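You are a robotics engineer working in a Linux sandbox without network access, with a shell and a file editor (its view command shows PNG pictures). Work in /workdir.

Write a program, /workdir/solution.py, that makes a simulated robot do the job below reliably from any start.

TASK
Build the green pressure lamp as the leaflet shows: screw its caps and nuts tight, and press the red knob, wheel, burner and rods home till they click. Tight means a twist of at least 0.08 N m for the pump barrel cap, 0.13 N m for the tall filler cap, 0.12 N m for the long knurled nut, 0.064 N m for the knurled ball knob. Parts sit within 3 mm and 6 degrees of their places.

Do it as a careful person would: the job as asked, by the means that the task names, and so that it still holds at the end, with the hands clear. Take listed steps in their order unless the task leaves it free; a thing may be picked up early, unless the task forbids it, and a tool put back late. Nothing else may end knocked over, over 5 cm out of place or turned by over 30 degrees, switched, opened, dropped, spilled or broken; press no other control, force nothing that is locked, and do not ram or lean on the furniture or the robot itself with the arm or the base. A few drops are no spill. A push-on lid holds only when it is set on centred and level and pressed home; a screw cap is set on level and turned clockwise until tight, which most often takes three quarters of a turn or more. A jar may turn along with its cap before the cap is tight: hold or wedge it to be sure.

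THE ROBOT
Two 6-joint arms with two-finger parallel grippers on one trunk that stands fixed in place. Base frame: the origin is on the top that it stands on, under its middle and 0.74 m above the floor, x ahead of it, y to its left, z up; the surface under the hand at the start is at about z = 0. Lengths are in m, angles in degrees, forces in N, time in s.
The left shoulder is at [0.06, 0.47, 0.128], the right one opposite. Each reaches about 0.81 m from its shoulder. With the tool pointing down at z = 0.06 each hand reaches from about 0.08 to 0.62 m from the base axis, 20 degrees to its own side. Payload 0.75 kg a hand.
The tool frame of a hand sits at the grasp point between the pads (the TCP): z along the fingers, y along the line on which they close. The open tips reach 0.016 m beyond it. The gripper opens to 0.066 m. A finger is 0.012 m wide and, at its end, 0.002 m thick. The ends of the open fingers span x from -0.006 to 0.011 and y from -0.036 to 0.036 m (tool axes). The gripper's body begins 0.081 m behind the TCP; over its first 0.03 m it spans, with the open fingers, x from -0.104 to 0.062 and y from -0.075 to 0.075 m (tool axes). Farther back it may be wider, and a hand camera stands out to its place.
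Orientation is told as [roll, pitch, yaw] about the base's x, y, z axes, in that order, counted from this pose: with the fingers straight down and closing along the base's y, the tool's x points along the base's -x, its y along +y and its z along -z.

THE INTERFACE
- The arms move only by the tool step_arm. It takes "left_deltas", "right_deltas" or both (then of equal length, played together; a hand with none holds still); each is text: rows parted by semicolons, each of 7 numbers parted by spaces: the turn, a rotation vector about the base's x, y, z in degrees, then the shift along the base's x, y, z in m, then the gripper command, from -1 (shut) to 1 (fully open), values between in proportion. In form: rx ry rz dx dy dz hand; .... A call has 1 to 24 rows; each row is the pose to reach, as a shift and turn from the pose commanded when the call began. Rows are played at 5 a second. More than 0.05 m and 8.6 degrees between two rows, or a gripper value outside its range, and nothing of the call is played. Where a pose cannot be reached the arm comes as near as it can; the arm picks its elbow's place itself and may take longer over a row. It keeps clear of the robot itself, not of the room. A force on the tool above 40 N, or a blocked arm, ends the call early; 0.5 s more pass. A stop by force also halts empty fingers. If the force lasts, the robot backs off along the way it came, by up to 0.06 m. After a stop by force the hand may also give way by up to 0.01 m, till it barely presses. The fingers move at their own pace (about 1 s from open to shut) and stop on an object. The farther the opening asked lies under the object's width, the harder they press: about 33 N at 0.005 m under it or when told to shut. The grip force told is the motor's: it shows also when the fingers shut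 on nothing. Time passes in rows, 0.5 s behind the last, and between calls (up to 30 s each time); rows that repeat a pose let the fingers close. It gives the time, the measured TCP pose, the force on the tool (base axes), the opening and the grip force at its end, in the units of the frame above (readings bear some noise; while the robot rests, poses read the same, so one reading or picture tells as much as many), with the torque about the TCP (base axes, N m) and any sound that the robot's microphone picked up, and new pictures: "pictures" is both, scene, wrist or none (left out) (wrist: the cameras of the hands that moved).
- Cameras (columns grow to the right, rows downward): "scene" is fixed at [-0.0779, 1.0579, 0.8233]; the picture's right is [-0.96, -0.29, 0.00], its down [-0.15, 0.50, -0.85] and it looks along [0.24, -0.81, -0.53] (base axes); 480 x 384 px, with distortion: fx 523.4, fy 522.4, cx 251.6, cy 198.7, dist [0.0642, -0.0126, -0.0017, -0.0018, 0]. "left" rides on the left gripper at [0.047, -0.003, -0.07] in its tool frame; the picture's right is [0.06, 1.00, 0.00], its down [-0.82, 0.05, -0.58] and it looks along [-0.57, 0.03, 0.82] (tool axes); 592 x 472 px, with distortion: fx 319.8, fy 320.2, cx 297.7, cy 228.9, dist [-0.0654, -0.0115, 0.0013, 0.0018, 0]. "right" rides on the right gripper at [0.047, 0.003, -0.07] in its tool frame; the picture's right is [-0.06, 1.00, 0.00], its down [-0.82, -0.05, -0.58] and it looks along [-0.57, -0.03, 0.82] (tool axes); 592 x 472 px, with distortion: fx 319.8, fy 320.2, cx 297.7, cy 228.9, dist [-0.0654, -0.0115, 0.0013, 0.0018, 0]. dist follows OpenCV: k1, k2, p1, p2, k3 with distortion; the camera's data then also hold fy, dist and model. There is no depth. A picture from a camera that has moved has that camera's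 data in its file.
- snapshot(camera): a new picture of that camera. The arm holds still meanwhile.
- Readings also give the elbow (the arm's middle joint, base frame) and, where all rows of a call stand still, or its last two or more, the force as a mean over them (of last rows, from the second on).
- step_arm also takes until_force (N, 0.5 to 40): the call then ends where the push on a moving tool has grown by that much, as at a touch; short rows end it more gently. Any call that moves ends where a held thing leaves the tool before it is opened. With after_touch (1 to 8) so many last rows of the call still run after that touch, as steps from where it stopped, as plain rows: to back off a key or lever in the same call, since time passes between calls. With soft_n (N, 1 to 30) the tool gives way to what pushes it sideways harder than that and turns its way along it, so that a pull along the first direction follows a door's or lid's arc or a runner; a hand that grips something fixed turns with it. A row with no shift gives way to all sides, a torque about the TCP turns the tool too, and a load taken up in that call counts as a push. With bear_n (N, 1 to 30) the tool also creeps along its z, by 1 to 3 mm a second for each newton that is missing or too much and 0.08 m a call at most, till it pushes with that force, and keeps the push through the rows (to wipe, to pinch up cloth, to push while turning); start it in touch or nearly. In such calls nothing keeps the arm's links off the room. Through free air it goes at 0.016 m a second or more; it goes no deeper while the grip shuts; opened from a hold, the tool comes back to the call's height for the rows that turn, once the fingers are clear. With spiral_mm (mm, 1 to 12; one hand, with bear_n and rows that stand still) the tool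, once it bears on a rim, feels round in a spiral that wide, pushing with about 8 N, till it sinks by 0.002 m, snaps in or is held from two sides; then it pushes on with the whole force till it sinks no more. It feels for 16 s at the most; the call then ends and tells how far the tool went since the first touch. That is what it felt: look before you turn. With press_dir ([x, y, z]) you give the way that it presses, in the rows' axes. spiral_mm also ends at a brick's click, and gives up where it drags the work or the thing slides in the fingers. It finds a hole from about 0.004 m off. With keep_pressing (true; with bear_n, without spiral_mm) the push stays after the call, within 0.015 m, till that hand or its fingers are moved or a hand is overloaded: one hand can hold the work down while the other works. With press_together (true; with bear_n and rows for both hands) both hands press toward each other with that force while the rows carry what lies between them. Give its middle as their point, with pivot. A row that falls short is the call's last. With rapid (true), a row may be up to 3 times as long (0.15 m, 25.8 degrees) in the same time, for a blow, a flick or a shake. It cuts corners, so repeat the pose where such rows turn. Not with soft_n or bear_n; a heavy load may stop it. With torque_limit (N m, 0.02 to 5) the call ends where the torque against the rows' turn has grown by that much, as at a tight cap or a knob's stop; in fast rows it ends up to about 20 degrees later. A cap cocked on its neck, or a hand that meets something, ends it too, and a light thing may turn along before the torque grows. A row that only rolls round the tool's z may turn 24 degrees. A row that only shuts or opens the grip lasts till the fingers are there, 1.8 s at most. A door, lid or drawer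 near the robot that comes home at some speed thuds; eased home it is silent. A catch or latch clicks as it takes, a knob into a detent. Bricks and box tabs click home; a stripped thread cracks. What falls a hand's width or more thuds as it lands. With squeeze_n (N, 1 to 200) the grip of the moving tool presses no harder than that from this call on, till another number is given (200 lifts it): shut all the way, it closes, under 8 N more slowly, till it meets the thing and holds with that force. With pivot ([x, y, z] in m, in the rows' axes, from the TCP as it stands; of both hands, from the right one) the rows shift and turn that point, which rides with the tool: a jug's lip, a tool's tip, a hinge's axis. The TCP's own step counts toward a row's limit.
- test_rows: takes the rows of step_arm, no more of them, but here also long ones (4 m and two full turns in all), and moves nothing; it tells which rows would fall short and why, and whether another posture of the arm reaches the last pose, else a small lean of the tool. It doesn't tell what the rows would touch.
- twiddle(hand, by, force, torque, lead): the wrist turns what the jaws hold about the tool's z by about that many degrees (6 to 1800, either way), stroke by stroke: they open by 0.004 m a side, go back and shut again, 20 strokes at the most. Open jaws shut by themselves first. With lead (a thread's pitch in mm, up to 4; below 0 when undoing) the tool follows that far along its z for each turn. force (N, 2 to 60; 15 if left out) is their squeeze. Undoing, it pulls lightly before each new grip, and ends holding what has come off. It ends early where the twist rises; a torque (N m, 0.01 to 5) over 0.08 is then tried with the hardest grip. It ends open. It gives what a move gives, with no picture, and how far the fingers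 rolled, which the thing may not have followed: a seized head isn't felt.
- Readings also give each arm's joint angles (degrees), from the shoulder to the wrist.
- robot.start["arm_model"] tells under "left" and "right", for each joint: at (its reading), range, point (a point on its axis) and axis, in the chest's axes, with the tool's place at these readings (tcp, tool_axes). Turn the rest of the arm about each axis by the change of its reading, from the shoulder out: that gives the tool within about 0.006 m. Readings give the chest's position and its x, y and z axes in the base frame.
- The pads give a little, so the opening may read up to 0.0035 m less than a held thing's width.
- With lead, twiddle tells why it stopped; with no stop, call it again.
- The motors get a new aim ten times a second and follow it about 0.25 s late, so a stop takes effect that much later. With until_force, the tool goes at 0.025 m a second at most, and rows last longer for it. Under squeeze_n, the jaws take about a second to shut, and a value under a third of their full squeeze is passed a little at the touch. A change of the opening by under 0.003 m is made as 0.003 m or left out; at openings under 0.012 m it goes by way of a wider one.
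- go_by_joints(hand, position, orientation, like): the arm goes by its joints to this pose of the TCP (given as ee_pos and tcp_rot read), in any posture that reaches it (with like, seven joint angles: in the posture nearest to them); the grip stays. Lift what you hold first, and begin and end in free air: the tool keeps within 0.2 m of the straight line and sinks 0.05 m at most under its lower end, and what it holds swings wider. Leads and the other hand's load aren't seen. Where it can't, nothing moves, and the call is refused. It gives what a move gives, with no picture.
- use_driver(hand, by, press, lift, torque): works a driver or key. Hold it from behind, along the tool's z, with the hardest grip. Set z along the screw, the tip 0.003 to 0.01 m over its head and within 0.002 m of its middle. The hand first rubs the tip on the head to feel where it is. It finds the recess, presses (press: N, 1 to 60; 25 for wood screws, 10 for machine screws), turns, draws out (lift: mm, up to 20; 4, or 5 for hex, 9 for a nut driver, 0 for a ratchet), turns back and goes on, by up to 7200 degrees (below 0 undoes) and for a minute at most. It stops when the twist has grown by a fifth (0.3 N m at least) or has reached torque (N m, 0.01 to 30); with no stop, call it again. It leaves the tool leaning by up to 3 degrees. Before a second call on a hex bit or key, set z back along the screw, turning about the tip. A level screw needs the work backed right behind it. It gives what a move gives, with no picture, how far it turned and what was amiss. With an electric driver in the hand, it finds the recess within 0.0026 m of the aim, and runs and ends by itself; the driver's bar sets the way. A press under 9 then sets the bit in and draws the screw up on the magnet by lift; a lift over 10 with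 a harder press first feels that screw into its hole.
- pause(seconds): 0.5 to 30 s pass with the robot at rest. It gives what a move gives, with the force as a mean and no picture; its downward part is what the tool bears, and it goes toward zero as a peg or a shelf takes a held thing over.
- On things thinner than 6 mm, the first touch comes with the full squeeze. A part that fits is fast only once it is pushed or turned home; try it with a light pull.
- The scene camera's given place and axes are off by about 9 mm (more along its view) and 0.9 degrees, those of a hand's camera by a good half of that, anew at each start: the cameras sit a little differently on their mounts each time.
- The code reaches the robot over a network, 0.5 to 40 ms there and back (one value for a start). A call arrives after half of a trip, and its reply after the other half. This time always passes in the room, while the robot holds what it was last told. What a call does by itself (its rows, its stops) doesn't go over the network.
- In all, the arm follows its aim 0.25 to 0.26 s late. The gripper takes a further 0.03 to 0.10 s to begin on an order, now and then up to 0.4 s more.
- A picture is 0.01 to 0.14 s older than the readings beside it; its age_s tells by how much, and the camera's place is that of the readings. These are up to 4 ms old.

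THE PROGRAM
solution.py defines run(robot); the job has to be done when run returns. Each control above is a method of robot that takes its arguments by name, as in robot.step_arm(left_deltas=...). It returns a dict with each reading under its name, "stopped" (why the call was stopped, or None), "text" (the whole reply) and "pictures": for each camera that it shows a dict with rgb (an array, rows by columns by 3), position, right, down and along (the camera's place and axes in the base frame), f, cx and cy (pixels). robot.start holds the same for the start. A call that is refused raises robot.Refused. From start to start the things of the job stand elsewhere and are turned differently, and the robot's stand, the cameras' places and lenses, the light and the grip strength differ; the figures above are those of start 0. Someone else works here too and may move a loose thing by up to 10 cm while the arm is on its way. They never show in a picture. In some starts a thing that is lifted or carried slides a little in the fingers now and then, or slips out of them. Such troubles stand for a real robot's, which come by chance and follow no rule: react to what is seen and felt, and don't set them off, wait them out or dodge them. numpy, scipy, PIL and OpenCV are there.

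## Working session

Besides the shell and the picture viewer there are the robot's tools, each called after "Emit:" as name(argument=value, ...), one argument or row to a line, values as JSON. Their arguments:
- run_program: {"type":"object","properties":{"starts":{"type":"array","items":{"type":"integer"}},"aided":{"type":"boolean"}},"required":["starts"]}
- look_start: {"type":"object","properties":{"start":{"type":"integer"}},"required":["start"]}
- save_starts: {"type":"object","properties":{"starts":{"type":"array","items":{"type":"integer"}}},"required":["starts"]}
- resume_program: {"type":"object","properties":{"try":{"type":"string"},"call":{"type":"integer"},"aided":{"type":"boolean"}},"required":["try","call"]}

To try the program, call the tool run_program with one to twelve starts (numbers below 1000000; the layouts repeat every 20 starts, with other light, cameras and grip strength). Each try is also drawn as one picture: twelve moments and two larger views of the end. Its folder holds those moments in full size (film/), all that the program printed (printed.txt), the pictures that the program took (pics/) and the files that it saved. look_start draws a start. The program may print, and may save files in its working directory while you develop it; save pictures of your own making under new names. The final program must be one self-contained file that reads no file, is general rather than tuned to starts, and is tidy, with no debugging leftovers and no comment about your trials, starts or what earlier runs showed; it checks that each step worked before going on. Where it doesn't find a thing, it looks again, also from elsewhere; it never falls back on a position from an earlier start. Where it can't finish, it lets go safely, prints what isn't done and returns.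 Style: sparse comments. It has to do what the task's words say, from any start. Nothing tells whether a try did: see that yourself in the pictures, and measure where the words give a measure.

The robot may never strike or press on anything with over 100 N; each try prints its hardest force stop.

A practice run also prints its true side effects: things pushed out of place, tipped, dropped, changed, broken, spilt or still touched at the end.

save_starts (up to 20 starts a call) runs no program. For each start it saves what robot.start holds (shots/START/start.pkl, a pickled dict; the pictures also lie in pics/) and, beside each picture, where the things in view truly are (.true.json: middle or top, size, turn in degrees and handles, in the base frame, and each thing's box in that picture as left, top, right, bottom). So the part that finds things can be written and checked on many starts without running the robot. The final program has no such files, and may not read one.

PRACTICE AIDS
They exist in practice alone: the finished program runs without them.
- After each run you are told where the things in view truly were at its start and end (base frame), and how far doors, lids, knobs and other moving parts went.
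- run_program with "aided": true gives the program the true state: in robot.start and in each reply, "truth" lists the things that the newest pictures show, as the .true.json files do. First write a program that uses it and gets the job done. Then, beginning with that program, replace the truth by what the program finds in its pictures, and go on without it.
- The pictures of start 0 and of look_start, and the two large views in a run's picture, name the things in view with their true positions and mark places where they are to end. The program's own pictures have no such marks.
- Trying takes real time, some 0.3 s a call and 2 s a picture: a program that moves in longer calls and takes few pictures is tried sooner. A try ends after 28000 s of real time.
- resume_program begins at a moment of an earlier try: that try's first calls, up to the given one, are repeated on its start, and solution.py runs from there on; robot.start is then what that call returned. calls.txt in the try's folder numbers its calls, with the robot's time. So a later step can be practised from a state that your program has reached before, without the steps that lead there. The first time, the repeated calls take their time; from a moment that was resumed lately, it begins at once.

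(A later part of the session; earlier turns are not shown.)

```bash
cd /workdir/dev; cat pb_job.py; cat p9_grasp.py
```

```text
# ---------------------------------------------------------------- the job

TRIES = 10


def free_hand(arm, step):
    """Gets the hand out of whatever it was at. What it holds is put down at a station, or else right where it is."""
    world, part, grip = arm.world, arm.held, step.grip
    relax(arm)
    if part is not None and grip.holds(arm):
        try:
            line(arm, shifted(arm.T, (unthread(world, step) + 1 * MM) * Z), 8 * MM)
            return move(world, step, choose(world, step, direct=False))
        except Trouble:
            if arm.held is not None and grip.holds(arm):
                lower(arm, shifted(arm.T, -arm.T[2, 3] * Z), PAD)
                release(arm, grip, world.board)
    if arm.held is not None:
        arm.held = None
        world.lose(part)
    if arm.hand < -0.99:
        arm.grip(max(arm.opening + 6 * MM, grip.loose))
    if Room(arm).margins(arm.q[None], arm.opening)[0] < 0.7 * WIDE:
        withdraw(arm)


def set_in(world, step):
    """Takes the part a stage nearer to its place; returns whether it rests there."""
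    if step.name not in world.things:
        seek(world, step)
    part = world.things[step.name]
    if part.parent not in world.arms:
        if not part.firm or (part.parent is None and (part.T[2, 2] < 0.9 or part.name == 'ball')):
            inspect(world, part)
        if step.rests(world):
            return True
    try:
        plan = choose(world, step)
    except Trouble:
        if part.parent in world.arms:
            raise
        step = step.makeshift(2 * part.middle[2])
        plan = choose(world, step)
    move(world, step, plan)
    part.firm = part.firm and (step.rests(world) or part.parent is world.board)
    return part.firm and step.rests(world)


def advance(world, step):
    """Does the next thing for this part; returns whether the part is done."""
    if step.ledge and world.clicked() and step.name in world.things:
        world.fixed.add(step.name)
        # A rod that has clicked home on its way, in another rod's socket, changes places with that one.
        foot = world.things[step.name].T[:3, 3]
        owner = min((s for s in STEPS if s.grip is step.grip), key=lambda s: norm(s.place.pose(world)[:3, 3] - foot))
        owner.place, step.place = step.place, owner.place
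    if step.name not in world.fixed and not set_in(world, step):
        return False
    step.settle(world, step.deeper)
    if step.ledge and (world.popped() if step.twist else not world.clicked()):
        press(world, step)
    if step.twist:
        screw(world, step)
    step.settle(world, 0)
    return True


def build_in(world, step):
    world.sounds.clear()
    world.setbacks = 0
    for _ in range(TRIES):
        try:
            if advance(world, step):
                return True
        except world.troubles as trouble:
            print(f'{step.name}: {trouble}')
            say('TROUBLE', trouble, '' if isinstance(trouble, Trouble) else traceback.format_exc())  #D
            world.setbacks += 1
            world.kit[step.name].firm = False
            for arm in sorted(world.arms, key=lambda arm: arm.held is None):
                with contextlib.suppress(*world.troubles):
                    free_hand(arm, step)
    return False


def run(robot):
    world, todo = World(robot), list(STEPS)
    try:
        survey(world)
        while todo and build_in(world, todo[0]):
            todo.pop(0)
    except world.troubles as trouble:
        print(trouble)
    for arm in world.arms:
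        with contextlib.suppress(*world.troubles):
            park(arm)
    print('Not done: ' + ', '.join(step.name for step in todo) if todo else 'The lamp is built.')


# ---------------------------------------------------------------- the leaflet (millimetres and degrees)

class Place:
    """A pose in the frame of a host. A part gets there from above, through gates: at each, a height on its own axis
    (the mouth) meets a point of another thing. A turn by period makes no difference (0: no turn does)."""

    def __init__(self, host, local, gates, period=0):
        self.host, self.local, self.period = host, local, period
        self.gates = [(mouth * MM, guide, np.array(point) * MM) for mouth, guide, point in gates]

    def pose(self, world, part=None):
        """The place in the board's frame, turned as nearly as may be like the part."""
        T = world.things[self.host].T @ self.local
        if part is None:
            return T
        R = T[:3, :3].T @ swing(part.T[:3, 2], T[:3, 2]) @ part.T[:3, :3]
        yaw = np.arctan2(R[1, 0], R[0, 0]) / DEG
        return T @ spot(0, 0, 0, self.period * round(yaw / self.period) if self.period else yaw)

    def heights(self, world):
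        """How far above the place the part meets each gate."""
        level = self.pose(world)[2, 3]
        return [apply(world.things[guide].T, point)[2] - mouth - level for mouth, guide, point in self.gates]

    def lift(self, world):
        return max(self.heights(world)) + 18 * MM


class Grip:
    """The fingers close on width, radius away from the part's axis, and reach down to the height low; or else they
    close on its two ends. Open, they have to pass the width span; they let go with some ease."""

    def __init__(self, width, low, radius=0.0, span=0.0, ease=6.0, endwise=False):
        self.width, self.low, self.radius, self.endwise = width * MM, low * MM, radius * MM, endwise
        self.wide, self.loose = (max(width, span) + 8) * MM, (max(width, span) + ease) * MM

    def holds(self, arm):
        return max(0.93 * self.width - 3.7 * MM, 0.8 * MM) < arm.opening < self.width + 3 * MM


class Step:
    """One part: where on the tank it is set down, and how much deeper it then goes: screwed to a twist,
    pressed with the fingers on a ledge, or by its own weight. Till then it may stand askew by lean.
    A part with both twist and ledge is screwed to a push fit, which may come loose."""

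    def __init__(self, name, at, gates, grip, period=0, deeper=0.0, twist=0.0, ledge=None, lean=2):
        self.name, self.place, self.grip = name, Place('tank', spot(*at), gates, period), grip
        self.deeper, self.twist, self.ledge, self.lean = deeper * MM, twist, ledge, lean * DEG
        self.falls = bool(deeper and not twist and not ledge)

    def offset(self, world):
        """How far the part is from its final place: sideways, upward and in angle."""
        part = world.things[self.name]
        d = gap(part.T, self.place.pose(world, part))
        return norm(d[:2]), d[2] + self.deeper, norm(d[3:])

    def makeshift(self, length):
        """The same step with another grip: a wall by its very rim, a short part by its two ends."""
        twin, grip = copy.copy(self), self.grip
        if grip.radius:
            twin.grip = Grip(grip.width / MM, length / MM - 3.3, grip.radius / MM, ease=3.8)
        elif length < 40 * MM:
            twin.grip = Grip(length / MM, length / MM / 2, endwise=True)
        return twin

    def rests(self, world):
        """Whether the part is set down in its place."""
        aside, height, angle = self.offset(world)
        highest = 4.5 * MM if self.falls else 2.5 * MM + self.deeper
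        return aside < 3 * MM and -3 * MM < height < highest and angle < self.lean + 5 * DEG

    def settle(self, world, height):
        """Keeps what is thought of the part within the play of its place, up to a height above its final one."""
        part, play = world.things[self.name], np.repeat([1.2 * MM, self.lean if height else 2 * DEG], 3)
        seat = inv(part.parent.T) @ shifted(self.place.pose(world, part), -self.deeper * Z)
        part.local, part.firm = nudge(seat, gap(part.local, seat).clip(-play, play + np.r_[height * Z, 0 * Z])), True


PUMP, FILLER, VALVE, FEED, MIDDLE = (0, -58), (0, 58), (-58, 0), (-27, 0), (0, 0)
PISTON, JET, STEM = ('plunger', (0, 0, 64.6)), ('generator', (0, 0, 82)), ('burner', (0, 0, 156.7))
SHAFT = Grip(5.9, 66, span=10.4)
STEPS = [
    Step('plunger', (*PUMP, 28.2), [(0, 'tank', (*PUMP, 76))], Grip(5.9, 52)),
    Step('pump cap', (*PUMP, 72.7), [(0, *PISTON), (11, *PISTON), (0, 'tank', (*PUMP, 76))], Grip(27, 3.5),
         deeper=4.9, twist=0.08),
    Step('knob', (*PUMP, 87.6), [(0, *PISTON)], Grip(19.6, 3.5), deeper=1.5, ledge=Grip(0, 18.5)),
    Step('strainer', (*FILLER, 67), [(0, 'tank', (*FILLER, 79.7))], Grip(20.9, 14.5)),
    Step('wheel', (*VALVE, 78), [(0, 'tank', (*VALVE, 84))], Grip(28.3, 3.5), deeper=1.8, ledge=Grip(0, 16.8)),
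    Step('filler cap', (*FILLER, 74), [(0, 'strainer', (0, 0, 20.1)), (0, 'tank', (*FILLER, 79.7))], Grip(29, 8),
         deeper=4.8, twist=0.13),
    Step('collar', (*MIDDLE, 64), [(0, 'tank', (*MIDDLE, 126)), (0, 'tank', (*MIDDLE, 92))], Grip(1.9, 32, 39.1)),
    Step('plate', (*MIDDLE, 110.2), [(0, 'tank', (*MIDDLE, 126))], Grip(2.3, 3.8, 51.8), period=360),
    Step('baffle', (*MIDDLE, 113), [(0, 'tank', (*MIDDLE, 126))], Grip(25.7, 3.8), period=360),
    Step('generator', (*FEED, 116.2), [(0, 'tank', (*FEED, 126))], Grip(5.7, 52)),
    Step('nut', (*FEED, 120), [(0, *JET), (26, *JET), (0, 'tank', (*FEED, 129))], Grip(20.6, 15),
         deeper=5.2, twist=0.12),
    Step('burner', (*MIDDLE, 115.3), [(0, 'tank', (*MIDDLE, 123.1))], Grip(5.9, 103), period=360,
         deeper=1.7, ledge=Grip(5.9, 100)),
    *[Step(f'rod {k + 1}', (*at, 114), [(0, 'plate', (*at, 12.8))], SHAFT, deeper=1.5, ledge=SHAFT, lean=8)
      for k, at in enumerate(BOSSES)],
    Step('globe', (*MIDDLE, 112.6), [(0, *STEM), (0, 'plate', (0, 0, 105)), (0, 'plate', (0, 0, 8.5))],
         Grip(2.6, 84, 47.8)),
    Step('ring', (*MIDDLE, 209), [(0, *STEM), (0, 'globe', (0, 0, 99))], Grip(2.1, 4, 51.8, ease=3.8),
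         period=90, deeper=11.7),
    Step('hood', (*MIDDLE, 205.5), [(0, *STEM), (46, *STEM)], Grip(58, 37)),
    Step('ball', (*MIDDLE, 265.6), [(0, *STEM)], Grip(25, 9), deeper=6.1, twist=0.064, ledge=Grip(25, 9)),
]
ROD_RACKS = [spot(*at, 12) for at in (*ROD_RACK, (-10, -255))]
RACKS = {'plunger': [HOMES['plunger']], 'burner': [HOMES['burner']], 'generator': [HOMES['generator']],
         **{f'rod {k + 1}': ROD_RACKS for k in range(4)}}
ANCHORS = np.array([(-70, -240, 0), (-70, 160, 0), (-180, -110, 0)]) * MM


def stations(world, part, lying):
    """Free places where a part can be put down, to be taken afresh."""
    others = [t for t in world.things.values() if t is not part]
    if part.name in RACKS and not lying:
        places = [Place('board', T, [(0, 'board', (*T[:2, 3] / MM, 26))]) for T in RACKS[part.name]]
        if part.name.startswith('rod'):
            places += [step.place for step in STEPS if step.grip is SHAFT and step.name != part.name]
        return [place for place in places if all(norm(t.T[:3, 3] - place.pose(world)[:3, 3]) > 12 * MM for t in others)]
    turns = [rot(Z * yaw * DEG) @ rot(Y * 90 * DEG) for yaw in range(0, 360, 45)] if lying else [np.eye(3)]
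    cloud = (part.cloud - part.middle) @ turns[0].T
    clutter = cKDTree(np.vstack([apply(t.T, t.cloud)[:, :2] for t in others]))
    places = []
    for anchor in ANCHORS:
        spots = anchor + square(60, 10)
        room = clutter.query(spots[:, :2])[0] - norm(cloud[:, :2], axis=1).max()
        k = np.argmax(np.minimum(room, 30 * MM) - 0.15 * norm(spots - anchor, axis=1))
        for R in turns if room[k] > 8 * MM else ():
            T = frame(spots[k] + (floor(spots[k]) - cloud[:, 2].min()) * Z - R @ part.middle, R)
            places.append(Place('board', T, [(0, 'board', T[:3, 3] / MM + 6 * Z)]))
    return places


# ---------------------------------------------------------------- choosing grasps

LEANS, TURNS = np.arange(-170, 181, 10) * DEG, np.arange(24) * 15 * DEG
TILTS, ROLLS = np.arange(0, 41, 4) * DEG, np.arange(48) * 7.5 * DEG
PAD, AXLE = np.array([2.5, 0, 9.8]) * MM, np.array([0.5, 0, 9.8]) * MM
DEPTH, TIP = 5.5 * MM, 5.1 * MM


def grasps(grip):
    """The tool's poses in the part's frame, by lean, wall and turn."""
    if grip.endwise:
        R = (spins(Z, TURNS) @ spins(X, np.array([[-90], [90]]) * DEG))[None]
        return frames(grip.low * Z - R @ PAD, R)
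    lean, wall, turn = np.meshgrid(LEANS, (-1, 1) if grip.radius else (0,), TURNS, indexing='ij')
    R = spins(Z, turn) @ spins(Y, np.pi - lean)
    height = grip.low + np.maximum(DEPTH * np.cos(lean) + TIP * np.abs(np.sin(lean)), 3 * MM)
    return frames(height[..., None] * Z + wall[..., None] * grip.radius * R[..., 1] - R @ PAD, R)


def rolls(arm, grip, part):
    """The tool's poses in a cap's frame, by tilt toward the shoulder and by turn about the tool's own axis."""
    toward = apply(inv(part.T), arm.base[:3, 3])
    R = spins(unit(np.cross(Z, toward)), TILTS[:, None]) @ spins(Z, ROLLS + np.arctan2(*toward[1::-1])) @ rot(Y * np.pi)
    return frames((grip.low + DEPTH) * Z - R @ AXLE, R)


def rate(room, T, rise, opening):
    """The cost of each tool pose, reached from rise above it; infinite where it cannot be had. Also gives the postures."""
    shape, T = T.shape[:-2], T.reshape(-1, 4, 4)
    Q = np.array([room.arm.solve(frames(T[:, :3, 3] + h * Z, T[:, :3, :3])) for h in levels(rise)])
    cost = strain(Q).max(0) + (np.arccos(-T[:, 2, 2].clip(-1, 1)) / (45 * DEG)) ** 2 + 3 * T[:, 2, 1] ** 2
    cost[(T[:, 2, 2] > -0.15) | (np.abs(T[:, 2, 1]) > 0.6) | ~(np.ptp(Q, axis=0).max(1) < 70 * DEG)] = np.inf
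    tightest = np.full(len(T), 1.0)
    for postures in Q:
        k = np.flatnonzero(np.isfinite(cost) & (tightest > 1.2 * MM))
        tightest[k] = np.minimum(tightest[k], room.margins(postures[k], opening))
    cost += np.where(tightest > 1.2 * MM, 4 * np.exp(-np.abs(tightest) / (3 * MM)), np.inf)
    cost += RANDOM.random(len(cost)) * min(room.arm.world.setbacks, 3)
    return cost.reshape(shape), Q[0].reshape(*shape, 6)


def levels(rise):
    return np.linspace(0, rise, 3 + int(rise / 0.06))


def column(arm, T, rise):
    """The postures on the way up from a tool pose."""
    return list(arm.solve(np.array([shifted(T, h * Z) for h in levels(rise)])))


def headroom(grip, part):
    """How far the hand has to rise to be clear of the part."""
    return max(0.035, apply(part.T, part.cloud)[:, 2].max() - apply(part.T, Z * grip.low)[2] + 0.018)


def reaches(arm, grip, part, G):
    """The costs and postures of the grasps G of a part where it is."""
    return rate(Room(arm, [arm.other], [part, arm.world.board]), part.T @ G, headroom(grip, part), grip.wide)


def sweeps(cost, Q):
    """For each grasp of a cap: the cost of the best clockwise stroke that begins with it, and its angle."""
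    worst, best, angle = cost, np.full(cost.shape, np.inf), np.zeros(cost.shape)
    for n, swept in enumerate(ROLLS[1:25], 1):
        smooth = np.abs(np.roll(Q, n, -2) - np.roll(Q, n - 1, -2)).max(-1) < 40 * DEG
        worst = np.maximum(worst, np.where(smooth, np.roll(cost, n, -1), np.inf))
        better = worst + np.pi / swept < best
        best, angle = np.where(better, worst + np.pi / swept, best), np.where(better, swept, angle)
    return best, angle


class Plan:
    """The one of the grasps G that serves best both to take a part and to put it at a place."""

    def __init__(self, arm, grip, part, place, G, picks):
        world = arm.world
        self.arm, self.place, self.lift, target = arm, place, place.lift(world), place.pose(world)
        T = target @ G
        T[~np.isfinite(picks).any(-1)] = np.nan
        room = Room(arm, [arm.other, part], [part.at(target)] * (part is not arm.held) + [world.board])
        puts, Q = rate(room, T, self.lift, grip.loose)
        link = np.where((np.subtract.outer(np.arange(24), np.arange(24)) * 15) % (place.period or 15), np.inf, 0)
        total = picks[..., None] + puts[..., None, :] + link
        lean, wall, first, second = np.unravel_index(total.argmin(), total.shape)
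        self.cost, self.grasp = total.min(), G[lean, wall, first]
        self.target = T[lean, wall, second] @ inv(self.grasp)
        self.text = '%s to %s %s cost %.1f = %.1f + %.1f lean %.0f turn %.0f>%.0f %s' % (arm.side, place.host, pose(place.local), self.cost, picks[lean, wall, first], puts[lean, wall, second], LEANS[lean] / DEG, first * 15, second * 15, (Q[lean, wall, second] / DEG).round())  #D


def plans(world, grip, part, places):
    """The feasible ways to get the part to one of the places, the cheapest first."""
    found = []
    for arm in world.arms if places else ():
        if part is arm.held:
            G = frames(np.zeros(3), spins(Z, TURNS))[None, None] @ inv(part.local)
            picks = np.where(TURNS, np.inf, 0)[None, None]
        elif part is not arm.other.held:
            G = grasps(grip)
            picks = reaches(arm, grip, part, G)[0]
        if part is not arm.other.held and np.isfinite(picks).any():
            found += [Plan(arm, grip, part, place, G, picks) for place in places]
    return sorted((plan for plan in found if np.isfinite(plan.cost)), key=lambda plan: plan.cost)


def choose(world, step, direct=True):
    """The plan that takes the part to its place or, where no good grasp serves for that, to a station on the way."""
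    part = world.things[step.name]
    found = plans(world, step.grip, part, [step.place] * direct)[:1]
    for lying, good in ((False, 3.5 if step.grip is SHAFT else 7), (True, 12))[:2 - (part.name == 'burner')]:
        if any(plan.cost < good for plan in found):
            break
        for plan in plans(world, step.grip, part, stations(world, part, lying)):
            if any(other.cost < max(good, np.hypot(plan.cost, 3)) for other in found):
                break
            world.things[step.name] = ghost = part.at(plan.target)
            onward = plans(world, step.grip, ghost, [step.place])
            world.things[step.name] = part
            plan.cost = norm([plan.cost, 2, onward[0].cost if onward else 50])
            found.append(plan)
    if not found:
        raise Trouble(f'no grasp serves for the {step.name}')
    say('  plan', step.name, min(found, key=lambda plan: plan.cost).text, 'total %.1f' % min(plan.cost for plan in found))  #D
    return min(found, key=lambda plan: plan.cost)


def watch(arm, part, poses, grasp, opening, postures):
    """Brings the idle arm to where it best sees the part, held at the poses, and the lamp beside it.
    It keeps clear of the other arm's postures."""
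    worker, others, stages = arm.other, [t for t in arm.world.things.values() if t is not part], []
    lamp = np.vstack([apply(t.T, t.outline) for t in arm.world.stack(arm.world.things['tank']) if t is not part])[::7]

    def view_at(eye, q):
        view = copy.copy(eye.view)
        view.T = eye.posed(q)[0] @ eye.mount
        return view

    def insight(view, ghost, hiding):
        edges = Edges(view, [ghost], [ghost, *others, *hiding], 6.0)
        J = np.c_[edges.push, np.cross(edges.P - ghost.T[:3, 3], edges.push)]
        return J.T @ J * 15 / (len(J) + 40)

    def doubt(q):
        view, fingers = view_at(arm, q), arm.bulk(q, OPEN)[:2]
        deviations = [np.diag(np.linalg.inv(known + insight(view, ghost, hand + fingers))) ** 0.5
                      for ghost, hand, known in stages]
        rays = lamp[view.within(view.project(lamp))] - view.T[:3, 3]
        seen = cast([stages[0][0], *stages[0][1], *fingers], view.T[:3, 3], unit(rays))[0] > norm(rays, axis=1)
        return (np.average(deviations, 0, weights) @ np.r_[np.array([1, 1, 0.4]) / MM, np.array([0.4, 0.4, 0]) / DEG]
                + 2 * np.exp(-seen.sum() / 25))

    for T in poses:
        ghost, q = part.at(T), worker.solve(T @ grasp)
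        hand = worker.bulk(q, opening)
        stages.append((ghost, hand, np.linalg.inv(spread(2, 4)) + 0.1 * insight(view_at(worker, q), ghost, hand[:2])))
    weights = (3, 1)[:len(poses)]
    target = np.average([apply(T, 0.7 * part.middle) for T in poses], 0, weights)
    swept = [part.at(worker.posed(q)[0] @ inv(grasp)) for q in postures if np.isfinite(q).all()]
    room, tried = Room(arm, close=swept, postures=postures), []
    for distances in ((0.14, 0.18, 0.24, 0.33), (0.4, 0.48)):
        Q, _, far, roll = sights(arm, target, np.array(distances) + part.sizes.max() / 2, (14, 26, 38, 52))
        cost = 0.1 * np.abs(roll) + 0.3 * strain(Q) + 0.1 * norm((Q - arm.q) * STRAIN, axis=1)
        order = np.argsort(cost + 3 * far + RANDOM.random(len(Q)))[:900]
        for k in np.array_split(order, len(order) // 30 + 1):
            if len(tried) < 50:
                tried += [(cost[i] + doubt(Q[i]), i) for i in k[room.margins(Q[k], OPEN) > WIDE + 8 * MM]]
        if tried:
            say('  watch', len(tried), 'best %.2f' % min(tried)[0], 'own %.2f' % cost[min(tried)[1]], 'far %.2f' % far[min(tried)[1]], 'slope %.0f' % (np.arcsin(-_[min(tried)[1], 2]) / DEG))  #D
            return travel(arm, Q[min(tried)[1]], OPEN)
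    say('  watch PARKED')  #D
    park(arm)
```

```bash
cd /workdir/dev; cat p4_arm.py p5_world.py
```

```text
# ---------------------------------------------------------------- arms (in axes at the shoulder)

UPPER, KINK, FORE, TOOL = np.hypot(0.0595, 0.3), np.arctan2(0.0595, 0.3), 0.3, 0.1998
LIMITS = np.array([(-74, -45, 28, -140, 20, -166), (74, 66, 168, 140, 121, 166)]) * DEG
OPEN, HARD = 0.066, 200


def spins(axis, a):
    K = np.cross(np.eye(3), axis)
    return np.eye(3) + np.sin(a)[..., None, None] * K + (1 - np.cos(a))[..., None, None] * (K @ K)


def frames(t, R):
    T = np.zeros(np.broadcast_shapes(t.shape[:-1], R.shape[:-2]) + (4, 4))
    T[..., :3, :3], T[..., :3, 3], T[..., 3, 3] = R, t, 1
    return T


def chain(Q):
    """The tool's poses at the joint angles Q, with the joints' points and axes."""
    R, p, points, axes = np.eye(3), np.zeros(Q.shape[:-1] + (3,)), [], []
    links = [(0, 0, 0), (0.0595, 0, 0.3), (0, 0, FORE), (0, 0, 0), (0, 0, 0), (0, 0, TOOL)]
    for j, (axis, link) in enumerate(zip((Z, Y, Y, Z, Y, Z), links)):
        R = R @ spins(axis, Q[..., j])
        points.append(p)
        axes.append(R @ axis)
        p = p + R @ link
    return frames(p, R), np.stack(points, -2), np.stack(axes, -2)


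def jacobian(q):
    T, points, axes = chain(q)
    return T, np.c_[np.cross(axes, T[:3, 3] - points), axes].T


def angles(T):
    """The joint angles for tool poses, elbow up and wrist bent down; NaN out of reach."""
    w = T[..., :3, 3] - TOOL * T[..., :3, 2]
    far, slope = norm(w, axis=-1), np.arctan2(np.hypot(w[..., 0], w[..., 1]), w[..., 2])
    with np.errstate(invalid='ignore'):
        upper = slope - np.arccos((UPPER ** 2 + far ** 2 - FORE ** 2) / (2 * UPPER * far)) - KINK
        fore = slope + np.arccos((FORE ** 2 + far ** 2 - UPPER ** 2) / (2 * FORE * far))
    waist = np.arctan2(w[..., 1], w[..., 0])
    M = spins(Y, -fore) @ spins(Z, -waist) @ T[..., :3, :3]
    return np.stack([waist, upper, fore - upper, np.arctan2(M[..., 1, 2], M[..., 0, 2]),
                     np.arccos(M[..., 2, 2].clip(-1, 1)), np.arctan2(M[..., 2, 1], -M[..., 2, 0])], -1)


def loads(Q):
    """The lever of the hand's weight about each joint."""
    T, points, axes = chain(Q)
    return -np.cross(axes, (T[..., :3, 3] - 0.11 * T[..., :3, 2])[..., None, :] - points)[..., 2]


def read_pose(position, rpy):
    return frame(position, Rotation.from_euler('xyz', rpy, degrees=True).as_matrix() @ np.diag([-1.0, 1, -1]))


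class Arm:
    """One arm: its readings, what has been learnt of their errors, and its commands."""

    BASE, ZERO, SAG, MOUNT, DRIFT = (slice(k, k + 6) for k in range(0, 30, 6))
    WANDER = spread(0.35, 0.1)
    UNKNOWN = block_diag(spread([6, 3, 2], 0.4), np.diag([0.1, 0.8, 0.8, 3, 3, 3.5]) ** 2 * DEG ** 2,
                         np.diag([0.01, 0.6, 1.2, 2, 2, 0.01]) ** 2 * DEG ** 2, spread([6, 6, 9], 0.6), WANDER)

    def __init__(self, world, side, start):
        self.world, self.side, self.slot = world, side, None
        self.shoulder = np.array(start['arm_model'][side]['point'][1]) + np.round(start['chest position'], 3)
        self.signs = np.array([-1, 1, 1, -1, 1, -1]) if side == 'left' else np.ones(6)
        self.errors, self.wood = np.zeros(30), (4.78, 0.235, -0.415)
        self.q = self.other = None
        self.hand, self.held, self.sure = 1.0, None, False
        self.slack = self.idle = np.zeros(6)
        self.friction = np.array([(0, 0, 0.14, 0), (0, -2.7, 0.3, 1.8), (-0.35, 0, 0.5, 0),
                                  (0, -3, 0.13, 0), (-0.1, 0, 0.22, 0), (0, 0, 0.2, 0)]) * DEG
        self.doubt = np.array([np.diag([0.1, 0.3, 0.08, 0.3]), np.diag([0.3, 1, 0.3, 0.7]), np.diag([0.4, 0.5, 0.2, 0.3]),
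                               *[np.diag([0.1, 1, 0.08, 0.3])] * 3]) ** 2 * DEG ** 2
        self.fingers = [Thing('finger', FINGERS[k], parent=self) for k in (-1, 1)]
        self.body, self.forearm = Thing('hand', HAND, parent=self), Thing('forearm', FOREARM)
        self.read(start)
        self.command = chain(self.q + self.lag(self.q)[0])[0]
        camera = start['pictures'][side]
        self.mount = inv(read_pose(start[side + '_ee_pos'], start[side + '_tcp_rot'])) @ frame(
            camera['position'], np.array([camera['right'], camera['down'], camera['along']]).T)
        self.mount[:3, :3] = rot(rotvec(self.mount[:3, :3]))

    def read(self, reply):
        q = np.array(reply[self.side + '_joint angles'])[[0, 1, 3, 4, 5, 6]] * self.signs * DEG
        self.reading = shifted(read_pose(reply[self.side + '_ee_pos'], reply[self.side + '_tcp_rot']), -self.shoulder)
        T, J = jacobian(q)
        weight = np.r_[np.full(3, 1 / (0.07 * MM)), np.full(3, 1 / (0.04 * DEG))]
        J, e = J * weight[:, None], gap(self.reading, T) * weight
        q = q + np.linalg.solve(J.T @ J + np.eye(6) / (0.04 * DEG) ** 2, J.T @ e)
        self.travel = 0 if self.q is None else norm(q - self.q)
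        self.q, self.opening = q, reply[self.side + '_opening']
        self.force, self.moment = (np.array(reply[self.side + key]) for key in ('_force', '_moment'))
        for thing, k in zip(self.fingers, (-1, 1)):
            thing.local = frame(k * Y * self.opening / 2)
        self.correct(self.errors, 0)

    def state(self):
        return self.errors

    def correct(self, state, d):
        self.errors = e = state + d
        self.base = nudge(frame(self.shoulder), e[self.BASE])
        self.load = loads(self.q)
        T, self.J = jacobian(self.q + e[self.ZERO] + e[self.SAG] * self.load)
        self.T = nudge(self.base @ T, e[self.DRIFT])

    def sway(self, n):
        A, L = np.zeros((6, n)), lever(self.T[:3, 3])
        J = L @ np.kron(np.eye(2), self.base[:3, :3]) @ self.J
        A[:, self.slot] = np.c_[lever(self.base[:3, 3]), J, J * self.load, np.zeros((6, 6)), L]
        return A

    def camera(self):
        return self.T @ nudge(self.mount, self.errors[self.MOUNT])

    def camera_sway(self, n):
        A = self.sway(n)
        A[:, self.slot][:, self.MOUNT] = carry(self.T) @ lever(self.mount[:3, 3])
        return A

    def posed(self, Q):
        """The tool's true poses and the joints' points at the readings Q."""
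        T, points, _ = chain(Q + self.errors[self.ZERO] + self.errors[self.SAG] * loads(Q))
        return self.base @ T, apply(self.base, points)

    def bulk(self, q, opening):
        """The fingers, hand and forearm at a posture, as things that hide others."""
        T, joints = self.posed(q)
        fingers = [thing.at(T @ frame(k * Y * opening / 2)) for thing, k in zip(self.fingers, (-1, 1))]
        return [*fingers, self.body.at(T), self.forearm.at(frame(joints[2], swing(Z, unit(joints[3] - joints[2]))))]

    def solve(self, T):
        """The readings at which the tool truly has the poses T."""
        drift = self.errors[self.DRIFT]
        Q = angles(inv(self.base) @ frames(T[..., :3, 3] - drift[:3], rot(-drift[3:]) @ T[..., :3, :3]))
        Q = Q - self.errors[self.ZERO]
        return Q - self.errors[self.SAG] * loads(Q - self.errors[self.SAG] * loads(Q))

    def lag(self, Q):
        """How far the joints hang behind their command, and how far friction holds them either way."""
        g = loads(Q)
        a, b, c, d = self.friction.T
        return a + b * g, np.maximum(c + d * np.abs(g), 0.05 * DEG)

    def surplus(self):
        """How far the command leads the joints beyond their lag and friction."""
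        middle, play = self.lag(self.q)
        return np.nan_to_num(angles(self.command) - self.q - middle - self.slack * play)

    def learn(self, ways):
        lead = np.nan_to_num(angles(self.command) - self.q)
        for j in np.flatnonzero(ways):
            h = np.array([1, self.load[j], ways[j], ways[j] * abs(self.load[j])])
            gain = self.doubt[j] @ h / (h @ self.doubt[j] @ h + (0.25 * DEG) ** 2)
            self.friction[j] += gain * np.clip(lead[j] - h @ self.friction[j], -0.7 * DEG, 0.7 * DEG)
            self.doubt[j] -= np.outer(gain, h @ self.doubt[j])

    def send(self, poses, **options):
        """Commands the poses, one a row or more. Returns whether the arm was let through."""
        poses = self.split(poses)
        for k in range(0, len(poses), 24):
            steps = [gap(T, self.command) for T in poses[k:k + 24]]
            rows = ['%.3f %.3f %.3f %.5f %.5f %.5f %.4f' % (*d[3:] / DEG, *d[:3], self.hand) for d in steps]
            reply = self.world.call('step_arm', **{self.side + '_deltas': '; '.join(rows)}, **options)
            self.command = poses[k:k + 24][-1]
            if reply['stopped'] or 'out of reach' in reply['text']:
                self.command, self.sure, self.slack, self.idle = self.reading, False, np.zeros(6), np.zeros(6)
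                return False
        return True

    def grip(self, opening, **options):
        self.hand = 2 * np.clip(opening / OPEN, 0, 1) - 1
        self.send([self.command], **options)

    def follow(self, Q, stride=30 * MM, learn=False, pace=6.5 * DEG, **options):
        """Follows a joint path that begins where the arm is, leading each joint by its lag."""
        T = chain(Q)[0]
        turn = np.arccos(np.clip((np.einsum('nij,nij->n', T[1:, :3, :3], T[:-1, :3, :3]) - 1) / 2, -1, 1))
        cost = np.maximum(norm(np.diff(T[:, :3, 3], axis=0), axis=1) / stride, turn / pace)
        cost = np.r_[0, np.cumsum(np.maximum(cost, np.abs(np.diff(Q, axis=0)).max(1) / (9 * DEG)))]
        n = max(1, int(np.ceil(cost[-1])))
        marks = np.linspace(0, cost[-1], n + 1)
        if n > 2:
            marks = np.r_[0, marks[1] / 3, marks[1:-1], marks[-1] - marks[1] / 3, marks[-1]]
        Q = np.array([np.interp(marks, cost, column) for column in Q.T]).T
        middle, play = self.lag(Q)
        slack, stuck, run, bias, aims = self.slack, Q[0], np.zeros(6), self.surplus(), []
        for k in range(1, len(Q)):
            moved = np.abs(Q[k] - stuck) > 0.04 * DEG
            way = np.where(moved, np.sign(Q[k] - stuck), slack)
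            run = np.where(way == slack, run, 0) + (Q[k] - stuck) * moved
            slack, stuck = way, np.where(moved, Q[k], stuck)
            aims.append(Q[k] + middle[k] + slack * play[k] + bias * np.exp(-(norm(Q[k] - Q[0]) / 0.25) ** 2))
        if not self.send(chain(np.array(aims))[0], **options):
            return False
        self.slack = slack
        if learn and self.sure and norm(Q[-1] - Q[0]) > 0.25:
            self.learn(np.where(np.abs(run) > 1.5 * DEG, slack, 0))
        return True

    def split(self, poses):
        """Puts in rows wherever a step would be too long."""
        out, last = [], self.command
        for T in poses:
            d = gap(T, last)
            rolls = norm(d[:3]) + norm(np.cross(d[3:], last[:3, 2])) < 1e-6
            n = int(max(norm(d[:3]) / 0.049, norm(d[3:]) / ((23 if rolls else 8.5) * DEG))) + 1
            out += [nudge(last, d * (k + 1) / n) for k in range(n)]
            last = T
        return out

    def anchor(self):
        """Makes the commanded pose known, by giving one outright."""
        q = self.q + self.lag(self.q)[0]
        T = shifted(chain(q)[0], self.shoulder)
        rpy = Rotation.from_matrix(T[:3, :3] @ np.diag([-1.0, 1, -1])).as_euler('xyz', degrees=True)
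        try:
            self.world.call('go_by_joints', hand=self.side, position=T[:3, 3].tolist(), orientation=rpy.tolist(),
                            like=np.insert(q * self.signs / DEG, 2, 0).tolist())
        except self.world.robot.Refused:
            return
        self.command, self.sure, self.slack, self.idle = chain(q)[0], True, np.zeros(6), np.zeros(6)


# ---------------------------------------------------------------- the filter

RANDOM = np.random.default_rng(1)


def explore(J, offsets, merit, S, reach):
    """The pose change that best matches the edges, by rounds of ever finer random trials."""
    k = RANDOM.permutation(len(J))[:260]
    J, s, inverse = J[k], np.arange(-reach - 4, reach + 5), np.linalg.inv(S)
    trials = RANDOM.normal(size=(150 * reach, len(S))) @ np.linalg.cholesky(S).T
    trials[0] = 0
    for width in np.geomspace(max(reach / 7, 1.5), 1.0, 3 + reach // 8):
        table = (merit[k, None] * np.exp(-0.5 * ((s[:, None] - offsets[k, None]) / width) ** 2)).max(2)
        table[:, [0, -1]] = table.mean(1, keepdims=True) / 2
        table = np.log(1 + table / (table.mean(1, keepdims=True) + 0.1))
        at = np.clip(trials @ J.T + reach + 4.5, 0, len(s) - 1).astype(int)
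        score = table[np.arange(len(k)), at].sum(1) * min(0.5, 50 / len(k))
        score -= 0.5 * (trials @ inverse * trials).sum(1)
        best = trials[np.argsort(-score)[:40]]
        scatter = np.linalg.cholesky(np.linalg.inv(4 * inverse + J.T @ J / len(k) / (0.6 * width) ** 2))
        trials = np.r_[best, np.repeat(best, 20, 0) + RANDOM.normal(size=(800, len(S))) @ scatter.T]
    return best[0]


def match(J, offsets, merit, S, z0, d):
    """Draws the change d to the nearest edges; z0 is how far the prior's middle lies behind."""
    for sigma in np.geomspace(1.4, 0.6, 7):
        w = merit * np.exp(-0.5 * ((offsets - (J @ d)[:, None]) / sigma) ** 2)
        w = w / (w.sum(1, keepdims=True) + 0.15)
        H = (J.T * w.sum(1)) @ J / (2 * sigma) ** 2
        pull = np.linalg.solve(np.eye(len(S)) + H @ S, J.T @ (w * offsets).sum(1) / (2 * sigma) ** 2 + H @ z0)
        d = S @ pull - z0
    return d, pull, H, w.sum(1)


class World:
    """Both arms' errors and all parts' poses, in one Kalman filter that is fed with edges."""

    def __init__(self, robot):
        self.robot, self.members, self.P, self.sounds = robot, [], np.zeros((0, 0)), []
        self.troubles = Trouble, robot.Refused, ValueError, np.linalg.LinAlgError
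        self.last_seen, self.fixed, self.setbacks = {}, set(), 0
        self.arms = [Arm(self, side, robot.start) for side in ('left', 'right')]
        self.left, self.right = self.arms
        self.left.other, self.right.other = self.right, self.left
        for arm in self.arms:
            arm.correct(arm.errors, np.r_[-0.335, 0.055, np.zeros(28)])
            self.enrol(arm, arm.UNKNOWN)
        self.loosen(50, 1.5)
        self.board = Thing('board', SHAPES['board'])
        self.kit = {name: Thing(name, SHAPES[name.rstrip(' 1234')]) for name in ('tank', *PARTS)}
        self.things = {'board': self.board}

    def call(self, control, **arguments):
        reply = self.listen(getattr(self.robot, control)(**arguments))
        for arm in self.arms:
            arm.read(reply)
            keep, k = np.exp(-arm.travel / 0.6), np.arange(len(self.P))[arm.slot][arm.DRIFT]
            self.P[k] *= keep
            self.P[:, k] *= keep
            self.P[np.ix_(k, k)] += (1 - keep ** 2) * arm.WANDER
            arm.correct(np.r_[arm.errors[:-6], keep * arm.errors[-6:]], 0)
        return reply

    def listen(self, reply):
        self.sounds += re.findall(r'snap|click|pop', ' '.join(re.findall(r'(?m)^heard.*', reply['text'])))
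        return reply

    def popped(self):
        return self.sounds[-1:] == ['pop']

    def clicked(self):
        return bool(self.sounds) and not self.popped()

    def enrol(self, member, cov):
        member.slot = slice(len(self.P), len(self.P) + len(cov))
        self.members.append(member)
        self.P = block_diag(self.P, cov)

    def loosen(self, shift, turn):
        """Allows for the board having slid."""
        A = np.zeros((len(self.P), 6))
        for arm in self.arms:
            A[arm.slot][arm.BASE] = lever(-arm.base[:3, 3])
        self.P += A @ spread([shift, shift, 0], [0, 0, turn]) @ A.T

    def put(self, name, local, cov, parent=None):
        """Enters a part afresh."""
        thing = self.things[name] = self.kit[name]
        if thing.slot is None:
            self.enrol(thing, cov)
        thing.local, thing.parent = local, parent
        self.P[thing.slot], self.P[:, thing.slot] = 0, 0
        self.P[thing.slot, thing.slot] = cov
        return thing

    def lose(self, thing):
        thing.local, thing.parent = thing.T, None
        self.last_seen[thing.name] = self.things.pop(thing.name, thing).T

    def update(self, H, miss, noise):
        gain = self.P @ H.T @ np.linalg.inv(H @ self.P @ H.T + noise)
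        for member in self.members:
            member.correct(member.state(), (gain @ miss)[member.slot])
        self.P = self.P - gain @ H @ self.P

    def blur(self, thing, cov):
        self.P[thing.slot, thing.slot] += cov

    def jostle(self, shift):
        """Allows for the tank having turned and slid between its cleats, its parts on it, and the board with it."""
        tank, *parts = self.stack(self.things['tank'])
        self.blur(tank, spread([shift, shift, 0], [0, 0, shift]))
        for part in parts:
            self.blur(part, spread(0, [0, 0, 0.4 * shift * (len(part.shapes) > 1)]))
        self.loosen(0.3 * shift, 0.05 * shift)

    def save(self):
        return self.P.copy(), [member.state() for member in self.members]

    def load(self, saved):
        self.P = saved[0].copy()
        for member, state in zip(self.members, saved[1]):
            member.correct(state, np.zeros(len(self.P))[member.slot])

    def scene(self, eye):
        return [*self.things.values(), *self.left.fingers, *self.right.fingers, *eye.other.bulk(eye.other.q, 0)[2:]]

    def snap(self, arm):
        reply = self.listen(self.robot.snapshot(camera=arm.side))
        arm.view = view = View(reply['pictures'][arm.side], arm.camera(), arm.wood)
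        view.arm, view.placed = arm, True
        return view

    def stamp(self, view):
        """Notes where the camera and the hands are now thought to have been for the picture."""
        arm, other = view.arm, view.arm.other
        view.T, view.hands = arm.camera(), arm.bulk(arm.q, arm.opening)[:2] + other.bulk(other.q, other.opening)

    def stack(self, host):
        """A thing with all that stands firm on it."""
        return [host] + [t for t in self.things.values() if t.parent is host and t.firm]

    def register(self, view, things=None, need=0.43):
        """Fits the picture to what stands firm, with growing allowance for a shoved lamp and for the arm's errors."""
        things = things or [t for t in self.things.values() if t.firm]
        best = before = self.save()
        most = 0.85 * need
        for shove, doubt in ((0, 0), (6, 0), (1, 0.1), (2, 0.2), (4, 0.4), (4, 0.4), (7, 0.7)):
            self.load(before)
            self.P[view.arm.slot, view.arm.slot] += doubt ** 2 * view.arm.UNKNOWN
            self.loosen(20 * doubt, 2 * doubt)
            self.jostle(shove)
            if shove and not doubt:
                self.fit([view], self.stack(self.things['tank']))
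            share = self.fit([view], things, few=40 * (shove > 0)) - (0.1 * need + 0.1 * doubt) * (shove > 0)
            if share > most:
                best, most = self.save(), share
            if most > need or shove and best is not before:
                break
        self.load(best)
        self.stamp(view)
        return best is not before

    def fit(self, views, things, need=0.0, floor=spread(0.1, 0.1), few=0):
        """Fits the things' edges to the pictures. Returns the share that matched, counting few more that did not;
        under need, nothing changes."""
        n, before = len(self.P), self.save()
        dx, share = np.zeros(n), 0.0
        for turn in range(4):
            blocks, A, seen = [], [], []
            for view in views:
                view.T, eye = view.arm.camera(), view.arm.camera_sway(n)
                edges = Edges(view, things, self.scene(view.arm), 6.0 if len(things) > 2 else 4.0)
                seen += [(view, edges)] * (len(edges.P) > 0)
                for i in np.unique(edges.owner):
                    P, g = edges.P[edges.owner == i], edges.push[edges.owner == i]
                    blocks.append(np.c_[g, np.cross(P - P.mean(0), g)])
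                    A.append(lever(-P.mean(0)) @ (things[i].sway(n) - eye))
            if sum(len(block) for block in blocks) < 12:
                share = 0.0
                break
            J, A = block_diag(*blocks), np.vstack(A)
            S, z0 = A @ self.P @ A.T + np.kron(np.eye(len(blocks)), floor), A @ dx
            if turn == 0:
                doubt = np.percentile(np.sqrt(((J @ S) * J).sum(1)), 90)
            reach = int(np.clip(2.5 * doubt + 2.5, 3, 45))
            offsets, merit = (np.vstack(v) for v in zip(*[crossings(*pair, reach, 3 if reach < 10 else 6) for pair in seen]))
            d = np.zeros(len(S))
            if doubt > 1.3:
                near = np.linalg.inv(np.linalg.inv(S) + (turn > 0) * J.T @ J / len(J) / (0.5 * doubt) ** 2)
                d = explore(J, offsets, merit, near, reach)
            d, pull, H, hits = match(J, offsets, merit, S, z0, d)
            dx, share = self.P @ A.T @ pull, hits.sum() / (len(hits) + few)
            for member, state in zip(self.members, before[1]):
                member.correct(state, dx[member.slot])
            doubt = min(doubt, np.percentile(np.abs(J @ d), 90)) / 4
            if doubt < 0.5:
                break
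        if share <= need:
            self.load(before)
        else:
            K = self.P @ A.T
            self.P = self.P - K @ np.linalg.solve(np.eye(len(S)) + H @ S, H @ K.T)
            self.P = (self.P + self.P.T) / 2
        for view in views:
            self.stamp(view)
        self.count = [len(edges.P) for _, edges in seen]  #D
        return share
```

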